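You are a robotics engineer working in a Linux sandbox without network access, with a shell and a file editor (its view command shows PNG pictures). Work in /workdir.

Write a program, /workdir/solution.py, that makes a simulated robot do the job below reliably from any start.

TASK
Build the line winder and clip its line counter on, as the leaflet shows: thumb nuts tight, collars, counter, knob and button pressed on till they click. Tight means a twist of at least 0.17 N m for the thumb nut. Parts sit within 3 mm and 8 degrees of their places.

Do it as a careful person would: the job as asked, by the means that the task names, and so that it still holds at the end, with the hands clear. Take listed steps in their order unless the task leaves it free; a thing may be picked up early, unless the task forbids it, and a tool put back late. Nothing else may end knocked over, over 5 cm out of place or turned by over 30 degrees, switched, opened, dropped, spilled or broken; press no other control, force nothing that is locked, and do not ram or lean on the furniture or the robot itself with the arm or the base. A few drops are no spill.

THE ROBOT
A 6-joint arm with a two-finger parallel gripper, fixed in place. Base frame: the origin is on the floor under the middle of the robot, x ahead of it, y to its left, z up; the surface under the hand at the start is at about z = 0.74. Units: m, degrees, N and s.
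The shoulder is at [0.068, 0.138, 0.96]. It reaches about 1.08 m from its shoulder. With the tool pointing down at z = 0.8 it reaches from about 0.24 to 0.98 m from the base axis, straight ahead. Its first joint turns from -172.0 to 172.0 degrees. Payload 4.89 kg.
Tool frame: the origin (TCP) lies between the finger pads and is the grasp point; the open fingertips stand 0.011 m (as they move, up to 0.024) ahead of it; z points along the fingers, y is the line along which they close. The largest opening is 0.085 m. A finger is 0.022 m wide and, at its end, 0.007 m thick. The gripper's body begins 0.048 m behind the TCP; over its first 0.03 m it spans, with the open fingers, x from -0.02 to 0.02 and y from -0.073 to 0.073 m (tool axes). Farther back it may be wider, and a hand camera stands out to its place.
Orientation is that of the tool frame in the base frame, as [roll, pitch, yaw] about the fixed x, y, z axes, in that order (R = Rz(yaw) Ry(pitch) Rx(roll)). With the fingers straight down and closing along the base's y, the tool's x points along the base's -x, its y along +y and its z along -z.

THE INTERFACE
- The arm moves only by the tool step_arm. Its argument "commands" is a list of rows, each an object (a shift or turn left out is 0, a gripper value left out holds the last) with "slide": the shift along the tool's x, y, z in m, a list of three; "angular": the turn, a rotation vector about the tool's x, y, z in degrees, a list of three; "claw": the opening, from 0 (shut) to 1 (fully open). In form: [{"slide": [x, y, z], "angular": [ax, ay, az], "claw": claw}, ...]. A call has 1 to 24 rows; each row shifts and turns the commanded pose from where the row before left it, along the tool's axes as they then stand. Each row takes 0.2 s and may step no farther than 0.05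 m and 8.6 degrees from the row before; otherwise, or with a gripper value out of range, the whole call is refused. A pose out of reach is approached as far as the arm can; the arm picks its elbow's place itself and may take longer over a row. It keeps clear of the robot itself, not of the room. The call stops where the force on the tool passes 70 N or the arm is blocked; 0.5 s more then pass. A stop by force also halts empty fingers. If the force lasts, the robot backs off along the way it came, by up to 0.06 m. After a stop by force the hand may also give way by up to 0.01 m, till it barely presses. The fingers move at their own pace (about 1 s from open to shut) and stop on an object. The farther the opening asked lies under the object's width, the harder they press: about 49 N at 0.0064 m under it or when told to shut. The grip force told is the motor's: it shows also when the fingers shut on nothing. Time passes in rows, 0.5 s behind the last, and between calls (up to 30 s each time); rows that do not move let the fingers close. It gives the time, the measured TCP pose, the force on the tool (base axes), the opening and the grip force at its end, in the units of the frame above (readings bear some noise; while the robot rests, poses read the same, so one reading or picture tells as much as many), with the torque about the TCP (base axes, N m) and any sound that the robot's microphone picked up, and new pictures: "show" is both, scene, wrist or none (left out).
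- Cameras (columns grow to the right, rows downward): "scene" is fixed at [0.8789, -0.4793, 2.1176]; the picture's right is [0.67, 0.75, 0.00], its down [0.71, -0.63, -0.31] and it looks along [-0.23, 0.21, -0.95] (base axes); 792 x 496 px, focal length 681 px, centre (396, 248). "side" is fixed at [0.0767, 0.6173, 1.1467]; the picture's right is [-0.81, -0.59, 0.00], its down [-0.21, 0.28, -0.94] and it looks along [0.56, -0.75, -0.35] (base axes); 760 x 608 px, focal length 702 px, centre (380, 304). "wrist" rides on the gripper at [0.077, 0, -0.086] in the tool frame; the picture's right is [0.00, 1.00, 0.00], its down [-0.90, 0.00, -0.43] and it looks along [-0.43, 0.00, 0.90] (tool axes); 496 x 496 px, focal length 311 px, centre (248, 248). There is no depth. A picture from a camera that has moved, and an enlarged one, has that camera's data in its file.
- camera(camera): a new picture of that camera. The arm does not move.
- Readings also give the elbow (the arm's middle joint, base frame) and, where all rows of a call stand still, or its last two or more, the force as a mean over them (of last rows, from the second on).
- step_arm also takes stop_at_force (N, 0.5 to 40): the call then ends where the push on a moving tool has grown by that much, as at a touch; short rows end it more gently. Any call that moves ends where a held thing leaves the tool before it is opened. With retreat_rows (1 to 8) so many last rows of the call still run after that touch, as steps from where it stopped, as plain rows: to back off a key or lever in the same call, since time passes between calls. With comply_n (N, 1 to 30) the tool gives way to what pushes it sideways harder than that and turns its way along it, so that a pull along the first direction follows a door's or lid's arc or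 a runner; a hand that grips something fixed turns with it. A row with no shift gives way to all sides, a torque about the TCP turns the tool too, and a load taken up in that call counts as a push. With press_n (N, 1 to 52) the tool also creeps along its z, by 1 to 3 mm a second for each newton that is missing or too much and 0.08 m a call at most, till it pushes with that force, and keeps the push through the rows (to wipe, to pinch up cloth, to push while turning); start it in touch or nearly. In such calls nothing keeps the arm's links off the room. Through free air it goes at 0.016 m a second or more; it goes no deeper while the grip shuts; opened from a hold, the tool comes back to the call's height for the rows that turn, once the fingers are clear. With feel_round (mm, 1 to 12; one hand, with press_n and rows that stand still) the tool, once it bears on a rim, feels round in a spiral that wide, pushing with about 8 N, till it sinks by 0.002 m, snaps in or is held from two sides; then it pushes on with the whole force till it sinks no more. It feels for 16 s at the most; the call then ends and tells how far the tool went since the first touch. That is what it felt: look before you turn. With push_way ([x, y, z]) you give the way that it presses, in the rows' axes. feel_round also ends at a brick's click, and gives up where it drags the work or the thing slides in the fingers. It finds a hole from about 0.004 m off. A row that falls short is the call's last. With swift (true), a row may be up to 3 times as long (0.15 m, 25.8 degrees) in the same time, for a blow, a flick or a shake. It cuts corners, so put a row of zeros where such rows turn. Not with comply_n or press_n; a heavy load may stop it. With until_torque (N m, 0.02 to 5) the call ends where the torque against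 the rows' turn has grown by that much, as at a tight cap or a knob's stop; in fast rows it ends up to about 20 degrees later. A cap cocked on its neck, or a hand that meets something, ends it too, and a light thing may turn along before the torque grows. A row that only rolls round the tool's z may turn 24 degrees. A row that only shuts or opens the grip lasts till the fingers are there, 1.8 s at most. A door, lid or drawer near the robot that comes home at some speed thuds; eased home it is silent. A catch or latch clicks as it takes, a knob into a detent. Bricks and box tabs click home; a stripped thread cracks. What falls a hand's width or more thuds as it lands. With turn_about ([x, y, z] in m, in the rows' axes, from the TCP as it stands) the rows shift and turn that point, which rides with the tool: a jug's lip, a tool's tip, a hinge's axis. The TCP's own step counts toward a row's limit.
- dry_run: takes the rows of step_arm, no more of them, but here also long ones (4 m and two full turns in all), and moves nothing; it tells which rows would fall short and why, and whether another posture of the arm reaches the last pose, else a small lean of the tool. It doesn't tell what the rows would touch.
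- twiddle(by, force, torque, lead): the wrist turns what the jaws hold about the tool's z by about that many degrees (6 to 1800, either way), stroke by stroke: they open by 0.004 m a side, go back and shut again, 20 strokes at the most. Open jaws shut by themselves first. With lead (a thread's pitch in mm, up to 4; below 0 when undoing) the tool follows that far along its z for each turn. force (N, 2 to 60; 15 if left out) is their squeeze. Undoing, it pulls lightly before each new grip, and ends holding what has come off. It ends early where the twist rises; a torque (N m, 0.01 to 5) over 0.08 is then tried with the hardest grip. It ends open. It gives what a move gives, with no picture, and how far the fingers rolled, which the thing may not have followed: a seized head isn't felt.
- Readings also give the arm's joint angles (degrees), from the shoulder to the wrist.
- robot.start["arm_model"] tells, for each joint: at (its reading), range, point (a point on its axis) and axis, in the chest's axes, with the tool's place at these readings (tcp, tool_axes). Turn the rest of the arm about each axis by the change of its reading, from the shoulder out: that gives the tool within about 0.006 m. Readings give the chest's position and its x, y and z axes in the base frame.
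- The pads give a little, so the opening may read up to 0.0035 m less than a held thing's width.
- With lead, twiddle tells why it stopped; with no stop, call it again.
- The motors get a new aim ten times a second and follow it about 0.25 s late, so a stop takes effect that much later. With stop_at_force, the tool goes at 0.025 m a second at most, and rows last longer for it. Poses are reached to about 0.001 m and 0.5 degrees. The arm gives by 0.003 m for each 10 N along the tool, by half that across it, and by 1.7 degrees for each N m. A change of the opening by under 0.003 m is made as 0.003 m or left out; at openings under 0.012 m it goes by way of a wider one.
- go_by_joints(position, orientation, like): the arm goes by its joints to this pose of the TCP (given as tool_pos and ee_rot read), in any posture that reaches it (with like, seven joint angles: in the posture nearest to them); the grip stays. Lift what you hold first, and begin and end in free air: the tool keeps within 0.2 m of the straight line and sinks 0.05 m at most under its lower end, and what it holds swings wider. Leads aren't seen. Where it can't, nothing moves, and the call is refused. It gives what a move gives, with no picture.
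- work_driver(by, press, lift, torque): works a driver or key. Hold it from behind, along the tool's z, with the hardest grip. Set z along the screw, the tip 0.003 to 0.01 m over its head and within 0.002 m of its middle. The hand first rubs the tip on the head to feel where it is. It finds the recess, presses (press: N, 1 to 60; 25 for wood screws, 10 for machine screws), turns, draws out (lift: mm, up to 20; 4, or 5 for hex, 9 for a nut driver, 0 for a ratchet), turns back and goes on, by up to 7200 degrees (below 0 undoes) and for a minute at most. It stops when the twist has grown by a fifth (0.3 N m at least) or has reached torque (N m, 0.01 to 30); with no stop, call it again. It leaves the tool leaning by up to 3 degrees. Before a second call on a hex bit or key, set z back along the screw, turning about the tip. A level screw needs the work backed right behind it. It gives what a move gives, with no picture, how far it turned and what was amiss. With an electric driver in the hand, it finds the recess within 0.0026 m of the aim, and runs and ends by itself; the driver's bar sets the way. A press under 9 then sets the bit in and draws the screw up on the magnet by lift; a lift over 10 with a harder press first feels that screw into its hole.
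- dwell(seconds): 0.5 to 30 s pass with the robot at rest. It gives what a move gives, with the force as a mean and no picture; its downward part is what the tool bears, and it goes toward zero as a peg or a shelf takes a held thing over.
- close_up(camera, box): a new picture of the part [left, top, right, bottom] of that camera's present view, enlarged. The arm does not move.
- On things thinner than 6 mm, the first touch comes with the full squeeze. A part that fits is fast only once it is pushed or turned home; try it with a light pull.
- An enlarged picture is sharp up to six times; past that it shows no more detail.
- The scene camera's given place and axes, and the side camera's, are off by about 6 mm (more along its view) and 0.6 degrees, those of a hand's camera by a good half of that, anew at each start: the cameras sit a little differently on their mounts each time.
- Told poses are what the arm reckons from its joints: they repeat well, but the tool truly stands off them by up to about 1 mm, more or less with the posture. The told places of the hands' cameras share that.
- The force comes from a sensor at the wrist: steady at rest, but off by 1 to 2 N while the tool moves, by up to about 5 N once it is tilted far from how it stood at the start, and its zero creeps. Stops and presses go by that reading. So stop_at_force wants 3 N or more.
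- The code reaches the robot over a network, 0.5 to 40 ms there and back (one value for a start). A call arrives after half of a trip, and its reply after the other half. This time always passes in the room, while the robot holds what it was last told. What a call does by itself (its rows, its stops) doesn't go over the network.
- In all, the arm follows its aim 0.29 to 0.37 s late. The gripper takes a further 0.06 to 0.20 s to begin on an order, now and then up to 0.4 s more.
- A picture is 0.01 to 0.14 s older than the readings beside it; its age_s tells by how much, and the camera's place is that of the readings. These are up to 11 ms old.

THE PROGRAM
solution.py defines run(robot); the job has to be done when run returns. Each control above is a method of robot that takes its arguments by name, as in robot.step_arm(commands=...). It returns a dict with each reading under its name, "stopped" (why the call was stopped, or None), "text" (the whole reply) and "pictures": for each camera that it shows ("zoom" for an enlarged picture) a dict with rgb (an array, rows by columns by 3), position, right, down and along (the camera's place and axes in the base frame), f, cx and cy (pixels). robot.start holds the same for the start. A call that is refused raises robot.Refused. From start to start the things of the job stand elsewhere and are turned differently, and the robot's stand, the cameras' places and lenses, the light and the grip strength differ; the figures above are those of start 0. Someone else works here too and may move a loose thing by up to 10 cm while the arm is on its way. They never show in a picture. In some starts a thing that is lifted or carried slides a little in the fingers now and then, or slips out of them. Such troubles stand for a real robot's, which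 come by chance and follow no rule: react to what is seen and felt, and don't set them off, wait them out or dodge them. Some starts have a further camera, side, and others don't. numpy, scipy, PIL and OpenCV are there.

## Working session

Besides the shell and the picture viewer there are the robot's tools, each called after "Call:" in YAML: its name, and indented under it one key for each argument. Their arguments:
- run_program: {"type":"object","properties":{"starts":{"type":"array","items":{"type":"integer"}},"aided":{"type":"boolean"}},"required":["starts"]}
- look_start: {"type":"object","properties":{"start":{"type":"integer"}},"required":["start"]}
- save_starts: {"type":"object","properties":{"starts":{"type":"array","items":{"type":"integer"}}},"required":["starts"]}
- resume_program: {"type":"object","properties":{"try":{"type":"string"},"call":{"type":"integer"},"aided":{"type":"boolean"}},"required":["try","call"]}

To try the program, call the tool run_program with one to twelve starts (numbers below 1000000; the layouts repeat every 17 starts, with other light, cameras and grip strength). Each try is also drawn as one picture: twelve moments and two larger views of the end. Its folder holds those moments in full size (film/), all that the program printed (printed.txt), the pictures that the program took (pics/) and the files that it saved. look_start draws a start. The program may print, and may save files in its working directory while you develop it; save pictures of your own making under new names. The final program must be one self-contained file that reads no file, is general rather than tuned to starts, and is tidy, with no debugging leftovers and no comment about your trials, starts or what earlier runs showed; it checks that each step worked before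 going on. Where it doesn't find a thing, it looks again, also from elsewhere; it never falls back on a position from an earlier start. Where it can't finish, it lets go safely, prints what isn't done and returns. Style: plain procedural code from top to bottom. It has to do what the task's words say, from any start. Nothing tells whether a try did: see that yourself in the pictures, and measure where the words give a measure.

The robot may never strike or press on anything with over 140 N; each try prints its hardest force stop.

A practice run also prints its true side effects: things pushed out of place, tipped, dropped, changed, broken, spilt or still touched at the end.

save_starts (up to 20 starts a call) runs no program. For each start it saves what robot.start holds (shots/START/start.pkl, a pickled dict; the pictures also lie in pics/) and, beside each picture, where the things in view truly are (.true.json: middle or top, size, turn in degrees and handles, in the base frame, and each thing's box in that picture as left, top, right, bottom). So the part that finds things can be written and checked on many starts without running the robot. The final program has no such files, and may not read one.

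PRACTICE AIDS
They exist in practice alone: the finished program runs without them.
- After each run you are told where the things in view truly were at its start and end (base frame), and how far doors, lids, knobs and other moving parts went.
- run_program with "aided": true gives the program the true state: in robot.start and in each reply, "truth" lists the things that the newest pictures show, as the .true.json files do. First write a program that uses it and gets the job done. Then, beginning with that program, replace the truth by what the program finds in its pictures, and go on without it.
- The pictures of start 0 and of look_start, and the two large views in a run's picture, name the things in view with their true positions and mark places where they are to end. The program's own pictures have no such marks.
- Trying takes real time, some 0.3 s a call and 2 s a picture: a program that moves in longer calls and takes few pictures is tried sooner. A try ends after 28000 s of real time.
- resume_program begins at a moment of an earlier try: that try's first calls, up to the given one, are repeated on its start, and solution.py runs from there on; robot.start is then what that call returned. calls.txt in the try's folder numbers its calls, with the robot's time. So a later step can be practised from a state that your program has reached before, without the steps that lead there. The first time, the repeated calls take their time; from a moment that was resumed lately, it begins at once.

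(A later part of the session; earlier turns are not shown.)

```bash
cd /workdir && cat src/f_survey.py src/g_grip.py
```

```text
# ---------------------------------------------------------------- finding the parts

# Tints as (log red/green, log blue/green), and the tints of the parts that are not just grey, black or white.
TINTS = {"wood": (0.25, -0.23), "grey": (-0.02, 0.02), "brass": (0.25, -0.7), "green": (-0.3, -0.5), "red": (0.75, -0.15),
         "blue": (-0.4, 0.5)}
COLOURS = {"axle upright": ("blue",), "thumb nut": ("brass",), "brass spacer": ("brass",), "jog button": ("green",),
           "braid spool": ("green", "grey"), "counter rail": ("red",), "drive disc": ("red",),
           "line counter": ("grey", "red")}
RACKED = {
    "axle rack": {"braid spool": shift(2.85, 47.3, 49.7), "brake hub": shift(26.95, -26.6, 27.5),
                  "felt washer": shift(26.95, -74.6, 23.6), "brass spacer": shift(-41.05, -23.6, 15.5),
                  "axle collar": shift(-40.95, -73.6, 18.8)},
    "shaft rack": {"drive disc": shift(-23.95, -51.9, 28.5) @ turn(Z, -90), "line guide": shift(80.95, -4.95, 6),
                   "take-up spool": shift(5.75, 41, 32.9) @ turn(Z, -90),
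                   "shaft collar": shift(27.65, -52.2, 17.3) @ turn(Z, -90)},
}
STOPS = np.array([(-190, 230, 0), (120, 230, 0), (120, -90, 0), (-190, -90, 0), (-190, -410, 0), (120, -410, 0)])


def tints_of(view):
    tones = np.log(cv2.GaussianBlur(view["rgb"], (0, 0), 1.1) + 6)
    return tones[..., ::2] - tones[..., 1:2]


def measure_cast(view):
    """The colour cast of the light and the camera, from the bench round the base."""
    rim = silhouette(view, [(things["base"], [box((-30, 0, 0), (280, 380, 1))])])
    tints = tints_of(view)[rim & ~silhouette(view, bodies() + view["hand"], 12)]
    warmth = tints[:, 0] - tints[:, 1]
    state["cast"] = np.median(tints[warmth > np.percentile(warmth, 20)], axis=0) - TINTS["wood"]


def coloured(view, *names):
    """The pixels that are nearest to one of the named tints."""
    if "colours" not in view:
        tints = tints_of(view) - state["cast"]
        view["colours"] = np.argmin([np.linalg.norm(tints - tint, axis=2) for tint in TINTS.values()], axis=0)
    return np.isin(view["colours"], [list(TINTS).index(name) for name in names])


def own_colour(view, name):
    return coloured(view, *COLOURS.get(kind_of(name), ("grey",)))


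def bare(view):
    """The pixels that show the bare bench or the base's blue."""
    return coloured(view, "wood") | coloured(view, "blue") & silhouette(view, [(things["base"], SHAPES["base"])], 2)


def explained(view, but=()):
    """The pixels of the hand and of the known things; the base's plate is left open, as a part may fall on it."""
    base = things["base"]
    plate = silhouette(view, [(base, [box((0, 0, 10), (184, 288, 0.1))])]) & ~silhouette(view, [(base, SHAPES["base"][1:])], 3)
    return (silhouette(view, [(base, SHAPES["base"])], 2) & ~plate | silhouette(view, bodies(("base",) + but), 1.5)
            | silhouette(view, view["hand"], 3))


def fit_leaflet(pose, views):
    return refine(SHAPES["leaflet"], pose, views, (15, 15, 0.1, 0.1, 0.1, 3), bodies(("leaflet",)), reaches=(16, 11, 8, 5))


def find_leaflet():
    """The leaflet stands behind the base, in the hand's way: fit it to the outline of what is not bench there."""
    found = []
    for y in (-20, 140, -180):
        if look_at(carry(things["base"], (130, y, 0)), 480, rolls=(163, -163, 135, -135, 90, -90), slants=(25, 40)):
            view = photo()
            strange = np.dstack([~(coloured(view, "wood") | silhouette(view, bodies(), 8))] * 3)
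            plain = dict(view, tones=cv2.GaussianBlur(strange.astype(np.float32), (0, 0), 1), grain=0.01)
            guesses = [things["base"] @ shift(170, aside, 0) @ turn(Z, yaw) @ turn(Y, 28.6)
                       for aside in (-150, 0, 150) for yaw in range(-24, 25, 2)]
            found += [fit_leaflet(guess, [plain]) for guess in search(SHAPES["leaflet"], guesses, plain, 100, count=4)]
            pose, fit = max(found, key=lambda one: one[1])
            report("leaflet", "", view, SHAPES["leaflet"], pose, fit, [], things["base"], things["base"])
            if fit > 0.3:
                things["leaflet"] = pose
                return


@functools.cache
def model_of(name):
    """A thing's shape; a rack's includes the parts that it holds."""
    shape = list(shape_of(name))
    for part, pose in RACKED.get(name, {}).items():
        for axis, centre, half, role in SHAPES[part]:
            turned = np.abs(pose[:3, :3])
            shape.append((None if axis is None else turned[:, axis].argmax(), carry(pose, centre), turned @ half, role))
    return shape


@functools.cache
def resting(name):
    """The ways in which a thing can rest on a flat top, with its middle over the origin; its own way up first."""
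    shape = [body for body in model_of(name) if body[3] != MARK]
    points = skin(shape, 4 if name not in RACKED else 40)
    middle = np.average([centre for _, centre, _, _ in shape], axis=0, weights=[half.prod() for _, _, half, _ in shape])
    downs = [-Z]
    if name not in RACKED:
        tips = [turn(axis, angle)[:3, :3] for axis in (X, Y, Z) for angle in (-12, 12)]
        for *face, depth in sorted(ConvexHull(points - middle).equations, key=lambda face: -face[3]):
            stable = min(((points - middle) @ tip @ face).max() for tip in tips) > -depth - 0.1
            if stable and all(angle_between(same[:3, :3] @ face, down) > 25 for same in alike(name) for down in downs):
                downs.append(np.array(face))
    poses = []
    for down in downs:
        pose = turn(unit(np.cross(down, -Z) + 1e-6 * X), angle_between(down, -Z))
        low, high = carry(pose, points).min(0), carry(pose, points).max(0)
        poses.append((moved(pose, -np.r_[(low + high)[:2] / 2, low[2]]), high - low))
    return poses


def likeness(view, name, pose, seen):
    """How well a thing at a pose accounts for the colours in and round its outline, among the seen pixels."""
    solid, own, covered = [(pose, model_of(name))], own_colour(view, name), ~bare(view)
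    inside, around = silhouette(view, solid) & seen, silhouette(view, solid, 7) & seen
    if (inside & own).sum() < 0.25 * max(inside.sum(), 1):
        return 0.0
    return (inside & covered).sum() / (inside | around & covered & own).sum()


def ground(place):
    """The height of the bench, or of the base's plate, at a place."""
    x, y, _ = carry(inv(things["base"]), place)
    return state["bench"] + 10 * (abs(x) < 97 and abs(y) < 149)


def identify(whole, patch, names, any_way_up):
    """Enlarge a patch of a picture and fit each of the named things to it. Gives (score, name, pose) of the best."""
    spots = np.argwhere(patch)[:, ::-1]
    outskirts = on_level(whole, cv2.convexHull(spots.astype(np.int32))[:, 0], state["bench"])
    middle = (spots.min(0) + spots.max(0)) / 2
    level, extent = ground(outskirts.mean(0)), norm(np.ptp(outskirts, axis=0))
    view = photo(corners([box((0, 0, 0), np.ptp(outskirts, axis=0))], shift(*(outskirts.min(0) + outskirts.max(0)) / 2), 12))
    best, others, seen = (0.0, None, None), bodies(), ~explained(view)
    for name in names:
        shape = model_of(name)
        for number, (rest, size) in enumerate(resting(name)[:None if any_way_up else 3 if name == "line counter" else 1]):
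            place = np.r_[on_level(whole, middle, level + min(size[2] / 2, 20))[:2], level]
            spins = abs(rest[2, 1 if name in RINGS else 2]) > 0.99 and (name in RINGS or kind_of(name) in ROUND)
            yaws = [0] if spins else np.arange(0, 360, np.clip(600 / norm(size), 3, 12))
            radius = 6 + 0.1 * extent + 0.5 * abs(extent - norm(size))
            tilt = 1.5 if number else 0.1
            for guess in search(shape, [shift(*place) @ turn(Z, yaw) @ rest for yaw in yaws], view, radius, others, count=2):
                pose, fit = refine(shape, guess, [view], (5, 5, 0.2, tilt, tilt, 6), others, reaches=(6, 4, 2.5, 1.5, 1))
                score = fit * likeness(view, name, pose, seen) ** 2 * (0.9 if number else 1)
                say("      try", name, number, round(fit, 2), round(score, 2))
                best = max(best, (score, name, pose), key=lambda one: one[0])
    if best[1]:
        report("identify", best[1], view, model_of(best[1]), best[2], best[0], others, things["base"], things["base"])
    return best


def missing():
    """The things that have not been found, one of each kind."""
    racks = [rack for rack in RACKED if rack not in things]
    names = [step[0] for step in STEPS if step[0] not in things and not any(step[0] in RACKED[rack] for rack in racks)]
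    return racks + list({kind_of(name): name for name in reversed(names)}.values())


def forget(name):
    say("forget", name)
    state["last seen"][name] = things.pop(name)[:3, 3]


def patches(view, further):
    """What the picture shows besides the bench and the known things: (pixels, area), the largest first."""
    strange = cv2.morphologyEx((~bare(view) & ~explained(view)).astype(np.uint8), cv2.MORPH_OPEN, np.ones((4, 4)))
    count, labels, _, middles = cv2.connectedComponentsWithStats(strange)
    fringe = cv2.dilate(silhouette(view, view["hand"], 3).astype(np.uint8), np.ones((5, 5))) > 0
    fringe[[0, -1]] = fringe[:, [0, -1]] = True
    found = []
    for label in range(1, count):
        patch, place = labels == label, on_level(view, middles[label], state["bench"])
        sight = place - view["pose"][:3, 3]
        beyond = distance_to([box(STOPS.mean(0), np.ptp(STOPS, axis=0))], carry(inv(things["base"]), [place]))[0]
        if not (patch & fringe).any() and angle_between(sight, -Z) < 50 and beyond < 220 + further:
            depth = sight @ view["pose"][:3, 2]
            found.append((patch, patch.sum() * (depth / view["f"]) ** 2 * depth / norm(sight)))
    return sorted(found, key=lambda one: -one[1])


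def review(any_way_up, further=0):
    """Take a picture from where the hand is; forget loose parts that are gone, and note those that are found."""
    view = photo()
    for name in [step[0] for step in STEPS if step[0] in things and step[0] not in state["mounted"]]:
        own = silhouette(view, [(things[name], shape_of(name))])
        if own.sum() > 30 and (own & bare(view)).sum() > 0.6 * own.sum():
            forget(name)
    tried, left = np.zeros(view["rgb"].shape[:2], bool), patches(view, further)
    while left:
        patch, area = left.pop(0)
        names = []
        for name in missing():
            sides = np.sort(np.ptp(bounds(model_of(name)), axis=0))
            if (patch & own_colour(view, name)).sum() > 0.25 * patch.sum() and 0.25 * sides[0] < area / sides[1] < 2.2 * sides[2]:
                names.append(name)
        if names and (patch & tried).sum() < 0.8 * patch.sum():
            score, name, pose = identify(view, patch, names, any_way_up)
            if score > 0.33:
                things[name] = pose
                things.update({part: pose @ place for part, place in RACKED.get(name, {}).items()})
                left = patches(view, further)
            else:
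                tried |= patch
    return view


def survey():
    """Look all round the base, and note the parts and whatever else stands there."""
    views = []
    for stop in STOPS:
        if look_at(carry(things["base"], stop), 480, slants=(5, 20, 35)):
            views.append(review(False))
    if "leaflet" in things:
        things["leaflet"], fit = fit_leaflet(things["leaflet"], views)
        say("leaflet", fit, brief(things["leaflet"], things["base"]))


def find(name):
    """Look for a part: round where it was last, then round the base, then farther out."""
    set_fingers(OPEN)
    looks = [(carry(things["base"], stop), 480, (5, 20, 35), (0, 45, -45, 90, -90, 135, -135), 0) for stop in STOPS]
    if name in state["last seen"]:
        place = np.r_[state["last seen"][name][:2], state["bench"]]
        looks.sort(key=lambda look: norm(look[0] - place))
        looks[:0] = [(place, 330, (5, 20, 35), rolls, 150) for rolls in ((0, 45, -45, 90), (160, -160, -135, -90))]
    looks += [(carry(things["base"], stop * 1.5), 400, (25, 40), (160, -160, 120, -120, 90, -90, 0), 350) for stop in STOPS]
    for place, distance, slants, rolls, further in looks:
        if look_at(place, distance, slants=slants, rolls=rolls):
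            review(True, further)
            if name in things:
                return
    raise Stuck(f"the {name} was not found")


def slot_contrast(side):
    """How much greyer the middle of one long side of the rail is than its ends; None if it can't be seen."""
    rail = things["counter rail"]
    slot = carry(rail, [(side * 10.9, y, 7.2) for y in range(-36, 37, 3)])
    ends = carry(rail, [(side * 10.9, end * y, 7.2) for y in range(50, 63, 3) for end in (-1, 1)])
    facing = [(angle_between((pose @ CAMERA)[:3, 3] - slot.mean(0), side * rail[:3, 0]), pose)
              for pose in viewpoints(slot.mean(0), 260, range(-160, 161, 20), (48, 35), (1,))
              if not hidden(bodies(("counter rail",)), slot, (pose @ CAMERA)[:3, 3]).any()]
    angle, pose = min(facing, key=lambda one: one[0], default=(90, None))
    if angle > 65:
        return None
    travel(pose)
    view = photo(corners(SHAPES["counter rail"], rail, 4))
    fitted = refine(SHAPES["counter rail"], rail, [view], (1, 1, 0.2, 0.1, 0.1, 1))[0] @ inv(rail)
    redness = [np.median(tints_of(view)[tuple(np.clip(pixels(view, carry(fitted, points)), 0, len(view["rgb"]) - 1).astype(int).T[::-1])][:, 0])
               for points in (ends, slot)]
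    report("slot", str(np.round(redness, 2)), view, [box((side * 10.9, 0, 7.2), (0.1, 84, 5))], fitted @ rail, 0, [], rail)
    return redness[0] - redness[1]


def find_slot():
    """The rail's two long sides differ by a grey slot alone; turn its pose so that the slot is on its front."""
    set_fingers(OPEN)
    front, back = (0.2 if contrast is None else contrast for contrast in map(slot_contrast, (-1, 1)))
    if back > front:
        things["counter rail"] = things["counter rail"] @ turn(Z, 180)


# ---------------------------------------------------------------- gripping

# Where the pads may pinch a part: the middle between them, the axis they close along, the width there,
# and how far past that middle the fingertips should reach.
PINCHES = {
    "axle upright": [((0, 0, 48), X, 31.7, 10)],
    "thumb nut": [((0, 0, 10), X, 23.6, 6)],
    "brake hub": [((0, 0, 0), X, 43.7, 8)],
    "felt washer": [((0, 0, 0), X, 35.4, 8)],
    "braid spool": [((0, 0, 0), X, 74, 12)],
    "brass spacer": [((0, 0, 0), X, 19.7, 5)],
    "axle collar": [((0, 0, 0), X, 26.8, 7)],
    "drive disc": [((0, 0, 0), X, 45.5, 8)],
    "take-up spool": [((0, 0, 0), X, 21.9, 9)],
    "shaft collar": [((0, 0, 0), X, 22.8, 6)],
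    "counter rail": [((0, y, 8), X, 21.7, 6) for y in (0, 20, -20, 40, -40, 58, -58)] + [((0, 0, 19), Y, 33, 4)],
    "counter shoe": [((0, 0, 6.5), Y, 41.7, 4.5), ((0, 0, 18), Y, 15.6, 5), ((0, 0, 18), X, 9.6, 5)],
    "line counter": [((5, 0, 33), Y, 35.6, 10), ((0.2, 0, 33), X, 48.6, 10)],
    "tool block": [((0, 0, 8), X, 23.7, 6), ((0, 0, 8), Y, 37.7, 6)],
    "line guide": [((0, 0, 42), Y, 7.9, 8)],
    "speed knob": [((0, 0, 8), X, 21.2, 5)],
    "jog button": [((0, 0, 6.5), X, 16.3, 4)],
}
RINGS = ("brake hub", "felt washer", "braid spool", "brass spacer", "axle collar", "drive disc", "take-up spool",
         "shaft collar")
ROUND = ("thumb nut", "speed knob", "jog button")


@functools.cache
def alike(name):
    """The turns that leave a part looking the same."""
    if name in RINGS:
        return [turn(Z, half) @ turn(Y, angle) for half in (0, 180) for angle in range(0, 360, 15)]
    if kind_of(name) in ROUND:
        return [turn(Z, angle) for angle in range(0, 360, 15)]
    return [np.eye(4), turn(Z, 180)] if name in ("tool block", "line guide") else [np.eye(4)]


@functools.cache
def grips(name):
    """Ways to hold a part, the plainest first: (its pose in the tool's frame, its width)."""
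    ways = []
    for rank, (middle, closing, width, depth) in enumerate(PINCHES[kind_of(name)]):
        for tilt, side, less, aside in itertools.product(range(-165, 181, 15), (1, -1), (0, 1.5, 3, 5), (0, 4, -4, 8, -8)):
            pointing = carry(turn(closing, tilt), -Z)
            if name in RINGS and (side < 0 or abs(tilt) > 90) or depth - less < 2:
                continue
            hand = frame(middle, np.cross(side * closing, pointing), pointing)
            hand = hand @ shift(aside, 0, depth - less - tip_length(width))
            cost = 20 * rank + abs(tilt) / 2 + less + aside ** 2 / 8
            ways.append((cost, inv(hand), width))
    return [way[1:] for way in sorted(ways, key=lambda way: way[0])]


def gap_for(width):
    return min(OPEN, width + 9)


def strain(pose):
    return angle_between(pose[:3, 2], -Z) + abs(posture(pose)[1]) / 40


def stances(name, pose, grip):
    """The tool poses within reach that have the part at a pose, the most upright and least rolled first."""
    tools = pose @ np.array(alike(name)) @ inv(grip)
    return sorted((pose for pose in tools[tools[:, 2, 2] < -0.6] if reachable(pose, 2)), key=strain)


def fits(name, pose, width, back):
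    """Whether the hand has room at a tool pose, shut and open, and can draw back from there by the given steps."""
    return (min(room(pose, width, (name,)), room(pose, gap_for(width), (name,))) > 1.2
            and all(reachable(moved(pose, step)) and room(moved(pose, step), gap_for(width), (name,)) > 1.2 for step in back))


def holdable(name, grip, width):
    """Whether nothing but the pads touches the part."""
    points = carry(inv(grip), hand_points(width))
    return distance_to(shape_of(name), points).min() > -0.8


def pick_pose(name, grip, width):
    for pose in stances(name, things[name], grip):
        if fits(name, pose, width, (-25 * pose[:3, 2], -60 * pose[:3, 2], 30 * Z)):
            return pose
    return None


def seat_pose(name, seat, way, run_in, grip, width):
    """A tool pose that has the part at its seat. With a ring the hand may have to stop short of it."""
    for short in (0, 3, 6, 9, 12) if name in RINGS else (0,):
        for pose in stances(name, seat, grip):
            back = (-way * run_in / 2, -way * (run_in + 10), 25 * Z)
            if fits(name, moved(pose, -way * short), width, back):
                return pose, short
    return None


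def plan_grip(name, seat, way, run_in):
    """The plainest grip that suits the part both where it lies and at its seat."""
    for grip, width in grips(name):
        if (pick := pick_pose(name, grip, width)) is not None and holdable(name, grip, width):
            if (place := seat_pose(name, seat, way, run_in, grip, width)) is not None:
                return (grip, width, pick) + place
    return None


def holds_for(name, lean):
    """All grips that reach a part where it lies, with the pads leaning against its faces: (grip, width, tool pose)."""
    holds = []
    for grip, width in grips(name):
        middle = shift(0, 0, tip_length(width) - 6)
        grip, width = middle @ turn(X, lean) @ inv(middle) @ grip, width + abs(lean) / 6
        if (pick := pick_pose(name, grip, width)) is not None and holdable(name, grip, width + abs(lean) / 4):
            holds.append((grip, width, pick))
    return holds


def free_places():
    """Places on the bench in front of the base, those with the most room first."""
    places = [carry(things["base"], (x, y, 0)) for x in (-200, -260) for y in range(-360, 241, 50)]
    others = bodies((state["held"],))

    def merit(place):
        nearest = min(distance_to(shape, carry(inv(pose), [place + 5 * Z]))[0] for pose, shape in others)
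        return min(nearest, 120) - abs(norm((place - state["arm"]["root"])[:2]) - 520) / 8

    return sorted(places, key=merit, reverse=True)


def tilt_of(name, pose):
    """How far a part is from its own way up."""
    return min(angle_between((pose @ same)[:3, 2], Z) for same in alike(name))


def plan_rest(name, holds, place):
    """The most upright way to set a part down at a place, for one of the holds: (that hold, the tool's pose there)."""
    rests = [rest for rest, _ in resting(name) if not 1 < tilt_of(name, rest) < 75]
    for rest in sorted(rests, key=lambda one: round(tilt_of(name, one))):
        for hold in holds:
            grip, width = hold[:2]
            poses = [pose for yaw in range(0, 360, 30) for pose in stances(name, shift(*place) @ turn(Z, yaw) @ rest, grip)]
            for pose in sorted(poses, key=strain)[:3]:
                if fits(name, pose, width, (-40 * pose[:3, 2], 30 * Z)):
                    return hold, pose
    return None
```

```bash
cd /workdir && cat src/h_mount.py
```

```text
# ---------------------------------------------------------------- mounting

# part, what it goes on, its seat there, the way it goes on, how far from the first touch to the seat
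STEPS = [
    ("axle upright", "base", shift(19.6, 22.2, 10), -Z, 19),
    ("thumb nut 1", "base", shift(-36.4, 22.2, 17.9), -Z, 11),
    ("thumb nut 2", "base", shift(75.6, 22.2, 17.9), -Z, 11),
    ("brake hub", "axle upright", shift(0, -12, 57.9), Y, 112.3),
    ("felt washer", "axle upright", shift(0, -22, 57.9), Y, 100.5),
    ("braid spool", "axle upright", shift(0, -53, 57.9), Y, 92.4),
    ("brass spacer", "axle upright", shift(0, -89, 57.9), Y, 38.3),
    ("axle collar", "axle upright", shift(0, -106, 57.9), Y, 19.4),
    ("drive disc", "base", shift(-17.5, 105.1, 47.6) @ turn(Z, -90), X, 82.9),
    ("take-up spool", "base", shift(-49.6, 105.1, 47.6) @ turn(Z, -90), X, 72.8),
    ("shaft collar", "base", shift(-84.5, 105.1, 47.6) @ turn(Z, -90), X, 18),
    ("counter rail", "base", shift(-72.4, -80, 10), -Z, 25),
    ("thumb nut 3", "base", shift(-72.4, -27, 23.8), -Z, 11),
    ("thumb nut 4", "base", shift(-72.4, -133, 23.8), -Z, 11),
    ("counter shoe", "counter rail", shift(0, 0, 13.7), -Z, 8.7),
    ("line counter", "counter shoe", shift(0, 0, 11.8), -Z, 9.6),
    ("tool block", "base", shift(59.4, 105.1, 71.7), -Z, 7.8),
    ("line guide", "base", shift(-78.4, 48.2, 10), -Z, 17.4),
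    ("speed knob", "base", shift(13.4, 124.1, 71.7), -Z, 8.5),
    ("jog button", "base", shift(13.4, 84.1, 71.7), -Z, 5.7),
]
CLICKING = ("axle collar", "shaft collar", "line counter", "speed knob", "jog button")
FLAT = (3, 3, 0.15, 0.1, 0.1, 4)


def locate(name, radius, turns=(0,)):
    """Look at where a part should lie and note where it does. Tells whether it is there."""
    shape, pose = shape_of(name), things[name]
    view = photo(corners(shape, pose, radius + 2))
    others, middle = bodies((name,)), carry(pose, np.mean(bounds(shape), axis=0))
    guesses = [nudged(pose, (0, 0, 0, 0, 0, angle), shift(*middle)) for angle in turns]
    found = [refine(shape, guess, [view], FLAT, others) for guess in search(shape, guesses, view, radius, others)]
    pose, fit = max(found, key=lambda one: one[1], default=(pose, 0))
    report("locate", name, view, shape, pose, fit, others, things[name])
    if fit > 0.45:
        things[name] = pose
    return fit > 0.45


def take(name, grip, width, pick):
    """Pick a part up. Tells whether it is in the hand."""
    set_fingers(gap_for(width))
    travel(pick @ shift(0, 0, -45))
    expected = things[name]
    if not locate(name, 6, (-6, -3, 0, 3, 6) if kind_of(name) not in ROUND else (0,)):
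        forget(name)
        return False
    pick = things[name] @ inv(expected) @ pick
    settle(pick @ shift(0, 0, -25))
    if not follow([pick], stride=5, stop_at_force=7):
        follow([pick @ shift(0, 0, -45)])
        return False
    set_fingers(width - 3 if name == "felt washer" else 0)
    say("gripped", name, opening(), width, force(), state["reply"]["grasp_force"])
    if not -4 < opening() - width < 3:
        set_fingers(gap_for(width))
        follow([pick @ shift(0, 0, -45)])
        return False
    state.update(held=name, width=opening(), grip=inv(tool()) @ pick @ grip)
    state["grip"][1, 3] = grip[1, 3]
    follow([moved(pick, 30 * Z)], stride=15)
    return True


def look_in_hand():
    """See how the part sits between the fingers; if it has slid, look for it along the pads."""
    name = state["held"]
    shape, pose = shape_of(name), tool() @ state["grip"]
    view = photo(corners(shape, pose, 6))
    pivot = tool() @ shift(0, 0, tip_length(opening()) - 6)
    found, fit = refine(shape, pose, [view], (0.8, 0.3, 0.4, 0.2, 0.8, 0.3), (), pivot)
    report("in hand", name, view, shape, found, fit, [], pose, pivot)
    if fit < 0.6:
        guesses = [nudged(pose, (0, 0, 0, 0, angle, 0), pivot) for angle in range(-30, 31, 3)]
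        for guess in search(shape, guesses, view, 10, plane=(tool()[:3, 0], tool()[:3, 2]), count=4):
            other, better = refine(shape, guess, [view], (3, 0.3, 3, 0.2, 4, 0.3), (), pivot)
            if better > fit + 0.08:
                found, fit = other, better
        report("slid", name, view, shape, found, fit, [], pose, pivot)
    state["grip"] = inv(tool()) @ found


def mouth(name, seat, way, run_in):
    """A box round the place where the part first meets what it goes on."""
    low, high = bounds(shape_of(name))
    if name in RINGS:
        return [box((0, 0, 0), (24, 44, 12))], moved(seat, way * (high[1] - run_in + 14))
    return [box((0, 0, run_in / 2), (min(high[0] - low[0], 20) if name != "axle upright" else 130, high[1] - low[1], run_in))], seat


def sight_host(name, host, seat, way, run_in, entry):
    """Stand where what the part goes on shows best, and see where that is from this posture of the arm."""
    shape, region = shape_of(host), mouth(name, seat, way, run_in)
    others = bodies((name, host))
    load = carry(state["grip"], skin(shape_of(name), 6))
    best = -1, entry
    for aside, up, back in itertools.product((0, -15, -30, -45, 30), (4, 20, 45), (0, 12) if name in RINGS else (0,)):
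        pose = moved(entry, aside * unit(entry[:3, 0] * (1, 1, 0)) + up * Z - back * way)
        if reachable(pose) and room(pose, opening(), (name,), load) > 5:
            view = dict(state["wrist"], pose=pose @ CAMERA, f=state["wrist"]["f"],
                        hand=[(pose @ part, body) for part, body in hand_bodies(opening())[:-1]])
            points = visible_edges(shape, things[host], view, others + [(pose @ state["grip"], shape_of(name))], 1.5)[0]
            shown = (distance_to(region[0], carry(inv(region[1]), points)) < 2).sum()
            best = max(best, (shown * (1 - (abs(aside) + up + back) / 300), pose), key=lambda one: one[0])
    travel(best[1])
    look_in_hand()
    view = photo(corners(*region, 10))
    others.append((tool() @ state["grip"], shape_of(name)))
    pivot = frame(region[1][:3, 3], things[host][:3, 0], things[host][:3, 2])
    found, fit = refine(shape, things[host], [view], (0.8, 0.8, 0.3, 0.05, 0.05, 0.25), others, pivot)
    report("host", name, view, shape, found, fit, others, things[host], pivot)
    return found @ inv(things[host])


def upright_as(pose, seat, name):
    """The seat turned, as far as the part's symmetry allows, to lie nearest to a pose."""
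    if name in RINGS or kind_of(name) in ROUND:
        axis = seat[:3, 1 if name in RINGS else 2]
        own = pose[:3, 1 if name in RINGS else 2]
        axis = axis * np.sign(axis @ own)
        return shift(*seat[:3, 3]) @ turn(unit(np.cross(own, axis)), angle_between(own, axis)) @ shift(*-pose[:3, 3]) @ pose
    return min((seat @ same for same in alike(name)), key=lambda one: apart(one, pose)[1])


def gone(goal, way):
    """How far the tool still is from the goal along the way."""
    return (goal[:3, 3] - tool()[:3, 3]) @ way


def slide_home(goal, way, beyond, push=8):
    """Go on along the way until the goal or a stop that lasts, easing any side load. Tells how far is left."""
    for _ in range(6):
        before, resting = gone(goal, way), force()
        end = moved(state["aim"], way * ((goal - state["aim"])[:3, 3] @ way + beyond))
        if follow([end], stride=5, stop_at_force=push) or gone(goal, way) < 1 or before - gone(goal, way) < 1:
            break
        side = force() - resting
        say("   slide stop", gone(goal, way), side)
        follow([moved(state["aim"], np.clip(0.15 * (side - way * (side @ way)), -1, 1) - way)])
    say("   slid", gone(goal, way), force())
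    return gone(goal, way)


def put_on(name, host, seat, way, run_in, place, short):
    """Set the held part on as far as it goes easily. Gives the seat as seen from here, or None if it won't go on."""
    for tries in (((0, 0), (1, 0), (-1, 0), (0, 1), (0, -1)), ((0, 0), (1, 1), (-1, -1), (1, -1), (-1, 1), (2, 0), (-2, 0))):
        seen = sight_host(name, host, seat, way, run_in, moved(place, -way * (run_in + 4))) @ seat
        goal = upright_as(tool() @ state["grip"], seen, name) @ inv(state["grip"])
        across = unit(goal[:3, 1] - way * (goal[:3, 1] @ way))
        for a, b in tries:
            aimed = moved(goal, a * np.cross(across, way) + b * across)
            entry = moved(aimed, -way * (run_in + 3))
            if (a, b) == (0, 0):
                follow([moved(entry, Z * max(0, tool()[2, 3] - entry[2, 3]))], stride=25)
            settle(entry)
            follow([moved(aimed, -way * max(short, run_in - 4))], stride=4, stop_at_force=8)
            say("try", a, b, "in", run_in - gone(goal, way), brief(tool(), goal), force())
            if gone(goal, way) < run_in - 2.3:
                slide_home(moved(aimed, -way * short), way, 0 if short else 1)
                return seen
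            follow([entry])
    return None


def draw_back():
    """Draw the hand straight back until the fingers can open and shut freely."""
    poses = [state["aim"] @ shift(0, 0, -back) for back in range(40, 150, 10)]
    poses = [pose for pose in poses if reachable(pose, -3)] or poses
    follow([next((pose for pose in poses if min(room(pose, 0), room(pose, 50), room(pose, OPEN)) > 7), poses[-1])], stride=20)


def let_go():
    """Open the fingers a little and draw them back."""
    name = state["held"]
    things[name], state["held"] = tool() @ state["grip"], None
    set_fingers(gap_for(state["width"]))
    draw_back()


def press(name, way):
    """Push along a way: gently, or ever harder until it clicks if the part is one that does."""
    for push in (18, 35, 52) if name in CLICKING else (12,):
        if state["clicked"]:
            return
        drive([{}] * 8, press_n=push, push_way=(way @ state["aim"][:3, :3]).tolist())
        say("   press", push, force(), tool()[:3, 3], state["reply"]["stopped"], state["clicked"])


def push_ring(name, seat, way):
    """Push a ring home with the fingers astride its axle. Tells how far short it stays."""
    reach = bounds(shape_of(name))[1][1] + 11
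    behind = (seat - things[name])[:3, 3] @ way + 4
    astride = inv(frame((0, -reach, tip_length(12) - 4), Y, -Z))
    level = frame(seat[:3, 3], np.cross(way, Z), Z)
    poses = [level @ turn(Y, lean) @ inv(astride) @ turn(Z, half) for lean in (0, 15, -15) for half in (0, 180)]
    poses = [pose for pose in poses if reachable(pose, 2) and room(moved(pose, -way * behind), 12, (name,)) > 0.5]
    if not poses:
        raise Stuck(f"no room to push the {name} home")
    goal = min(poses, key=lambda pose: apart(pose, tool())[1])
    start = moved(goal, -way * behind)
    set_fingers(12)
    travel(start @ shift(0, 0, -30))
    if not follow([start], stride=5, stop_at_force=6):
        raise Stuck(f"the fingers did not get behind the {name}")
    slide_home(goal, way, 3, 6)
    if name in CLICKING or gone(goal, way) > 1.5:
        press(name, way)
    left = gone(goal, way)
    state["aim"] = moved(goal, -way * left)
    follow([moved(state["aim"], -way * 4)])
    draw_back()
    return left


def press_down(name, seat):
    """Press a part down with the shut fingertips. Tells how far short it stays."""
    points = skin(shape_of(name), 2)
    top = (8.5, 0, 51.7) if name == "line counter" else (0, 0, points[np.hypot(points[:, 0], points[:, 1]) < 6, 2].max())
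    angles = (90, -90) if name == "line counter" else range(0, 360, 30)
    poses = [seat @ shift(*top) @ turn(Z, angle) @ turn(X, 180) @ shift(0, 0, -tip_length(0)) for angle in angles]
    goal = min((pose for pose in poses if reachable(pose, 2) and room(pose, 0, (name,)) > 1), key=lambda pose: apart(pose, tool())[1])
    set_fingers(0)
    travel(moved(goal, 14 * Z))
    follow([moved(goal, -1.5 * Z)], stride=5, stop_at_force=6)
    say("   touch", gone(goal, -Z))
    press(name, -Z)
    left = gone(goal, -Z)
    state["aim"] = moved(goal, left * Z)
    follow([moved(goal, 40 * Z)])
    return left


def roll_rows(angle, pace):
    count = int(np.ceil(abs(angle) / pace))
    return [{"angular": [0, 0, angle / count]} for _ in range(count)]


def tighten(name, seat):
    """Run a nut down its stud stroke by stroke and tighten it. Tells whether the twist was reached."""
    gap, rolls = 29, np.arange(-162, 163, 3)

    def hand(height, roll):
        return rolled(seat[:3, 3] + (height + 9 + tip_length(24)) * Z, -Z, roll)

    def free_rolls(height):
        clear = [room(hand(height, roll), gap, (name,)) > 1.3 for roll in rolls]
        runs = [list(run) for is_clear, run in itertools.groupby(range(len(rolls)), clear.__getitem__) if is_clear]
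        return [(rolls[run[0]], rolls[run[-1]]) for run in runs]

    last = max(free_rolls(-3), key=lambda run: min(run[1] - run[0], 240) - abs(run[0] + run[1]) / 100, default=None)
    if last is None:
        raise Stuck(f"no room to turn the {name}")
    height, middle = max(0, things[name][2, 3] - seat[2, 3]), (last[0] + last[1]) / 2
    set_fingers(gap)
    travel(hand(height + 25, middle))
    if not follow([hand(height, middle)], stride=5, stop_at_force=7):
        return False
    shut, slack, snug, twist = [{"claw": 0}], [{"claw": gap / OPEN}], 0, 0.25
    for _ in range(60):
        depth = -3 if snug else max(height - 0.7, 0)
        low, high = last if snug else next((run for run in free_rolls(depth) if run[0] <= middle <= run[1]), last)
        low, high = max(low, middle - 120), min(high, middle + 120)
        sweep = min(high - low, 60) if snug else high - low
        if abs(back := low - posture(state["aim"])[1]) > 1:
            drive(roll_rows(back, 24))
            state["aim"] = state["aim"] @ turn(Z, back)
        settle(hand(depth, low))
        if snug:
            rows = shut + roll_rows(sweep, 3)
        else:
            stroke = shut + roll_rows(sweep, 24) + slack + roll_rows(-sweep, 24)
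            rows = stroke * (count := 24 // len(stroke))
            height -= count * sweep / 360
        stopped = drive(rows, until_torque=twist if snug else 0.1)
        say("   turn", snug, round(height, 1), low, high, stopped, state["reply"]["ft_torque"], force(), opening())
        if stopped or snug:
            state["aim"] = tool()
            set_fingers(gap)
        if snug and stopped and "torque" in stopped:
            break
        snug += bool(snug or stopped or height < -2)
        twist = 0.25 if snug < 4 else 0.2
        if snug > 14:
            break
    draw_back()
    return 0 < snug <= 14


def set_down():
    """Set the held part down on a free place of the bench."""
    name = state["held"]
    for place in free_places()[:4]:
        if plan := plan_rest(name, [(state["grip"], state["width"])], place):
            travel(moved(plan[1], 30 * Z))
            follow([moved(plan[1], -4 * Z)], stride=5, stop_at_force=5)
            if gone(plan[1], -Z) < 12:
                let_go()
                things[name] = moved(things[name], Z * (state["bench"] - carry(things[name], skin(shape_of(name), 3))[:, 2].min()))
                return
            follow([moved(plan[1], 30 * Z)])
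    raise Stuck(f"no place to set the {name} down")


def move_aside(name):
    """Take a part that can't go straight to its seat to a free place, and turn it upright as far as one grip can."""
    for lean in (0, 10, -10, 20, -20):
        if plan := plan_rest(name, holds_for(name, lean), free_places()[0]):
            if take(name, *plan[0]):
                set_down()
            return
    raise Stuck(f"the {name} can't be gripped where it lies")


def seated(name, seat):
    """Look at a part at its seat, from where the hand is. Tells whether it is there."""
    set_fingers(OPEN)
    shape, pose, others = shape_of(name), upright_as(things[name], seat, name), bodies((name,))
    view = photo(corners(shape, pose, 5))
    found, fit = refine(shape, pose, [view], (1.5, 1.5, 1, 0.5, 0.5, 1), others)
    report("seated", name, view, shape, found, fit, others, pose)
    return fit > 0.4 and apart(found, pose)[0] < 2.8 and apart(found, pose)[1] < 6


def fasten(name, seat, way):
    """Bring a part that has been set on to its end: push it home, click it in or tighten it. Tells whether it is."""
    left = (seat - things[name])[:3, 3] @ way
    if kind_of(name) == "thumb nut":
        return tighten(name, seat)
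    for _ in range(3):
        if left < 1.5 and (state["clicked"] or name not in CLICKING):
            return True
        left = push_ring(name, seat, way) if name in RINGS else press_down(name, seat)
        things[name] = moved(upright_as(things[name], seat, name), -way * left)
        say("pushed", name, left, state["clicked"])
    return False


def mount(name, host, seat, way, run_in):
    """Do one step of the leaflet."""
    seat, way = things[host] @ seat, things[host][:3, :3] @ way
    for _ in range(8):
        try:
            if name not in things:
                find(name)
            if name == "counter rail":
                find_slot()
            plan = plan_grip(name, seat, way, run_in)
            if plan is None:
                move_aside(name)
            elif take(name, *plan[:3]):
                state["clicked"] = False
                seen = put_on(name, host, seat, way, run_in, *plan[3:])
                if seen is None:
                    set_down()
                    continue
                let_go()
                fast = fasten(name, seen, way)
                if not seated(name, seen):
                    forget(name)
                elif fast:
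                    things[name] = upright_as(things[name], seen, name)
                    state["mounted"].add(name)
                    return
                else:
                    raise Stuck(f"the {name} would not go home")
        except Lost:
            say("LOST", name, state["reply"]["text"][:200])
            things[name], state["held"] = tool() @ state["grip"], None
            forget(name)
    raise Stuck(f"the {name} would not go on")
```

```bash
cd /workdir && cat dev/hooks.py dev/x7.py dev/build.sh dev/res.sh dev/short.py dev/ov.py dev/pick.py dev/o12.py dev/o3.py; ls runs; ls runs/* | head -80; df -h /workdir
```

```text
# ================= DEV HOOKS =================
import pickle, time as _time, os, sys
np.set_printoptions(precision=2, suppress=True, linewidth=160)
DEV = dict(calls=0, pics=0, n=0)

class Spy:
    def __init__(self, robot):
        self._r = robot; self.start = robot.start; self.Refused = robot.Refused
    def __getattr__(self, name):
        f = getattr(self._r, name)
        def g(**kw):
            DEV['calls'] += 1
            r = f(**kw)
            DEV['pics'] += len(r.get('pictures') or {})
            with open('log.txt', 'a') as o:
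                k = {a: (b if a != 'commands' else len(b)) for a, b in kw.items()}
                t = r.get('text', '')
                o.write(f"[{DEV['calls']}] {name} {k}\n" + ('' if name in ('camera', 'close_up') else '    ' + t.replace('\n', ' | ') + '\n'))
            return r
        return g

def log(*a):
    with open('log.txt', 'a') as o:
        print('##', *a, file=o)

def say(*a):
    a = [round(float(x), 2) if isinstance(x, float) else x for x in a]
    print(f"[{DEV['calls']}]", *a, file=open("say.txt", "a")); log(*a)

def checkpoint(label):
    keep = {k: v for k, v in state.items() if k not in ('robot', 'reply', 'hands')}
    pickle.dump((keep, dict(things), DEV['calls']), open(f"ck_{DEV['calls']:04d}_{label.replace(' ', '_')}.pkl", 'wb'))

def restore(robot, path):
    keep, th, DEV['calls'] = pickle.load(open(path, 'rb'))
    state.update(keep); things.clear(); things.update(th)
    state.update(robot=robot, reply=robot.start, hands={})

def brief(pose, ref=None):
    p = pose if ref is None else inv(ref) @ pose
    return f"{p[:3, 3]} {rotation_of(p)}"

def overlay(view, items, label, blockers=()):
    img = np.ascontiguousarray(np.clip((view['rgb'] / 255) ** 0.75 * 255, 0, 255).astype(np.uint8)[..., ::-1])
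    cols = [(0, 255, 255), (255, 0, 255), (0, 255, 0), (255, 255, 0)]
    for i, (shape, pose) in enumerate(items):
        _, spots, _ = visible_edges(shape, pose, view, list(blockers), 6)
        for u, v in spots:
            cv2.circle(img, (int(round(u * 16)), int(round(v * 16))), 12, cols[i % 4], -1, cv2.LINE_AA, 4)
    DEV['n'] += 1
    cv2.putText(img, f"{DEV['calls']} {label}", (4, 14), 0, 0.45, (255, 255, 255), 1)
    os.makedirs('ov', exist_ok=True)
    cv2.imwrite(f"ov/{DEV['calls']:04d}_{DEV['n']:03d}_{label.split(':')[0].replace(' ', '_')}.jpg", img)

def slim(view):
    return dict({k: v for k, v in view.items() if k not in ('tones', 'maps', 'rgb')}, rgb=view['rgb'].astype(np.uint8))

def fat(view):
    rgb = view['rgb'].astype(np.float32)
    return dict(view, rgb=rgb, tones=cv2.GaussianBlur(np.log(rgb + 25), (0, 0), 0.9))

_photo = photo
def photo(points=None):
    view = _photo(points)
    os.makedirs('views', exist_ok=True)
    pickle.dump(dict(slim(view), tool=tool(), opening=opening()), open(f"views/{DEV['calls']:04d}.pkl", 'wb'))
    DEV['view'] = view
    return view

def report(what, name, view, shape, pose, fit, others, before, pivot=None):
    pivot = shift(*before[:3, 3]) if pivot is None else pivot
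    d = inv(pivot) @ pose @ inv(before) @ pivot
    say(what, name, 'fit %.2f' % fit, brief(d))
    overlay(view, [(shape, pose)], f"{what} {name}: {fit:.2f}", others)
def dev_run(robot):
    robot = Spy(robot); t0 = _time.process_time()
    try:
        if CK: restore(robot, '/workdir/runs/' + CK)
        else:
            begin(robot); find_base(); find_leaflet(); feel_bench(); calibrate(); checkpoint('cal'); survey()
            say('missing', missing(), 'cpu', round(_time.process_time() - t0))
        for step in STEPS[:LAST]:
            if step[0] in state['mounted']: continue
            checkpoint(step[0]); mount(*step); say('DONE', step[0], state['reply']['time'], 'cpu', round(_time.process_time() - t0))
        checkpoint('end')
        look_at(carry(things['base'], (0, 0, 30)), 330, rolls=(160, -160, 135, -135), slants=(35,)); photo()
    except Stuck as e: say('STUCK', e); print('STUCK', e)
    print('mounted', len(state['mounted']))
run = dev_run
CK, LAST = None, 20
#!/bin/bash
# usage: build.sh [devscript]
cd /workdir
if [ -n "$1" ]; then cat src/*.py dev/hooks.py "$@" > solution.py; else cat src/*.py > solution.py; fi
python3 -c "import ast;ast.parse(open('/workdir/solution.py').read())" && wc -l solution.py
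cat src/*.py dev/hooks.py > dev/sol.py
#!/bin/bash
# res.sh run call last   |  res.sh none
cd /workdir
if [ "$1" = none ]; then f=None; else f="'$(cd runs; ls $1/ck_$(printf %04d $2)_* | tail -1)'"; fi
sed -i "s|^CK, LAST.*|CK, LAST = $f, ${3:-20}|" dev/x7.py; dev/build.sh dev/x7.py; grep ^CK dev/x7.py
import sys,re
for l in open(sys.argv[1]+'/log.txt'):
    l=re.sub(r' \| (joint angles|elbow|joints allow[^:]*|chest position|chest axes): \[[^|]*\]','',l.rstrip())
    l=l.replace('tool_pos: ','').replace('ee_rot: ','').replace('grip_width','w').replace('grasp_force','g').replace('ft_torque','T').replace('force:','F').replace('time: ','t')
    m=re.match(r'\[(\d+)\]',l)
    if m: n=int(m.group(1))
    if int(sys.argv[2])<=n<=int(sys.argv[3]): print(l if not l.startswith('    ') else l[2:], end='\n' if not m or 'camera' in l else '')
import sys,glob,cv2,numpy as np,os
d=sys.argv[1]; lo=int(sys.argv[2]); hi=int(sys.argv[3]); cols=int(sys.argv[4]) if len(sys.argv)>4 else 4; size=int(sys.argv[5]) if len(sys.argv)>5 else 400
pat=sys.argv[6] if len(sys.argv)>6 else ''
fs=[f for f in sorted(glob.glob(d+'/ov/*.jpg')) if lo<=int(os.path.basename(f)[:4])<=hi and pat in f]
ims=[cv2.resize(cv2.imread(f),(size,size),interpolation=cv2.INTER_AREA) for f in fs]
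while len(ims)%cols: ims.append(ims[0]*0)
cv2.imwrite('/workdir/m0.png',np.vstack([np.hstack(ims[k:k+cols]) for k in range(0,len(ims),cols)]))
import sys,glob,cv2,numpy as np,os
cols=int(sys.argv[1]); size=int(sys.argv[2]); ims=[]
for a in sys.argv[3:]:
    run,calls=a.split(':')
    for c in calls.split(','):
        raw=c.endswith('r'); c=int(c.rstrip('r'))
        if raw:
            import pickle; ims.append(((pickle.load(open(f'runs/{run}/views/{c:04d}.pkl','rb'))['rgb'][...,::-1]/255)**.75*255).astype(np.uint8))
        else: ims+=[cv2.imread(f) for f in sorted(glob.glob(f'runs/{run}/ov/{c:04d}_*'))]
ims=[cv2.resize(i,(size,size),interpolation=cv2.INTER_AREA) for i in ims]
while len(ims)%cols: ims.append(ims[0]*0)
cv2.imwrite('/workdir/m0.png',np.vstack([np.hstack(ims[k:k+cols]) for k in range(0,len(ims),cols)]))
import sys; sys.path.insert(0,'/workdir/dev')
from o3 import *
class R: start={}
restore(R, glob.glob('runs/018_start62/ck_*brake_hub.pkl')[0])
for n,p in things.items(): print(n, brief(p,things['base']))
name='brake hub'; p=things[name]
import sol
for g,w in grips(name)[:60:6]:
    for s in stances(name,p,g)[:1]:
        print(round(angle_between(s[:3,2],-Z)), room(s,gap_for(w),(name,)), [(n,round(distance_to(shape_of(n),carry(inv(q)@s,hand_points(gap_for(w)))).min(),1)) for n,q in things.items() if n!=name and distance_to(shape_of(n),carry(inv(q)@s,hand_points(gap_for(w)))).min()<5])
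import sys; sys.path.insert(0,'/workdir/dev')
from sol import *
import glob
def sheet(ims,out,cols=4,size=400):
    ims=list(ims)
    while len(ims)%cols: ims.append(ims[0]*0)
    cv2.imwrite(out,np.vstack([np.hstack([cv2.resize(i,(size,size),interpolation=cv2.INTER_AREA) for i in ims[k:k+cols]]) for k in range(0,len(ims),cols)]))
def draw(view, items, blockers=(),sp=6):
    img = np.ascontiguousarray(np.clip((view['rgb'] / 255) ** 0.75 * 255, 0, 255).astype(np.uint8)[..., ::-1])
    cols = [(0, 255, 255), (255, 0, 255), (0, 255, 0), (255, 255, 0)]
    for i, (shape, pose) in enumerate(items):
        _, spots, _ = visible_edges(shape, pose, view, list(blockers), sp)
        for u, v in spots: cv2.circle(img, (int(round(u * 16)), int(round(v * 16))), 12, cols[i % 4], -1, cv2.LINE_AA, 4)
    return img
def views_of(d): return [fat(pickle.load(open(f,'rb'))) for f in sorted(glob.glob(d+'/views/*.pkl'))]
if __name__=='__main__':
  for d,b in (('runs/007_start0',shift(571.59,-81.17,740.18)@turn(Z,-.15)),('runs/007_start5',shift(559.76,385.25,739.88)@turn(Z,44.56))):
    views=views_of(d)[1:]
    twist, slack = np.zeros(12), np.array([8, 8, 0.1, 0.01, 0.01, 2, 3, 3, 4, 0.5, 0.5, 0.5])
    for reach in (9,9,6,6, 4, 3, 2, 1.5, 1.2, 1, 1,1):
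        base, matches, levers = nudged(b, twist[:6], b), [], []
        for view in views:
            view["pose"] = view["told"] @ shift(*twist[6:9]) @ turn(twist[9:])
            if match := edge_matches(SHAPES["base"], base, view, [], reach):
                matches.append(match)
                levers.append(np.hstack([leverage(match, base), -leverage(match, view["pose"])]))
        step, fit = solve_edges(matches, levers, twist, slack, reach)
        twist += step
        print(reach,twist,round(fit,2))
    for v in views:
        p,f=refine(SHAPES['base'],base,[v],(2,2,2,.3,.3,.3),reaches=(1.5,1,1),pivot=base@shift(0,70,50)); print('   ',brief(p@shift(0,70,50),base@shift(0,70,50)),round(f,2))
  sheet([draw(v,[(SHAPES['base'],base)]) for v in views[:6]],'m0.png',3,496)
002_start0
003_start0
004_start0
005_start0
006_start0
007_start0
007_start5
008_start0
009_start0
010_start0
011_start0
012_start0
013_start0
014_start0
015_start0
016_start18
016_start19
016_start20
016_start21
016_start28
016_start32
017_start34
017_start35
017_start36
017_start37
017_start38
017_start39
017_start40
017_start41
018_start52
018_start54
018_start57
018_start61
018_start62
018_start67
runs/002_start0:
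calls.txt
film
film.png
pics
printed.txt
solution.py

runs/003_start0:
calls.txt
film
film.png
l00.pkl
l00.png
l01.pkl
l01.png
l02.pkl
l02.png
l10.pkl
l10.png
l11.pkl
l11.png
l12.pkl
l12.png
l20.pkl
l20.png
l21.pkl
l21.png
l22.pkl
l22.png
p01.pkl
p01.png
p02.pkl
p02.png
p03.pkl
p03.png
p04.pkl
p04.png
p05.pkl
p05.png
p06.pkl
p06.png
p07.pkl
p07.png
p08.pkl
p08.png
p09.pkl
p09.png
p10.pkl
p10.png
p11.pkl
p11.png
p12.pkl
p12.png
p13.pkl
p13.png
p14.pkl
p14.png
p15.pkl
p15.png
p16.pkl
p16.png
p17.pkl
p17.png
p18.pkl
p18.png
pics
printed.txt
solution.py

runs/004_start0:
base_180_45_0.pkl
base_180_45_0.png
base_180_45_full.pkl
base_180_45_full.png
base_180_90_0.pkl
base_180_90_0.png
base_180_90_full.pkl
base_180_90_full.png
base_270_60_0.pkl
Filesystem      Size  Used Avail Use% Mounted on
/dev/vda        252G  3.8G   78G   5% /
```

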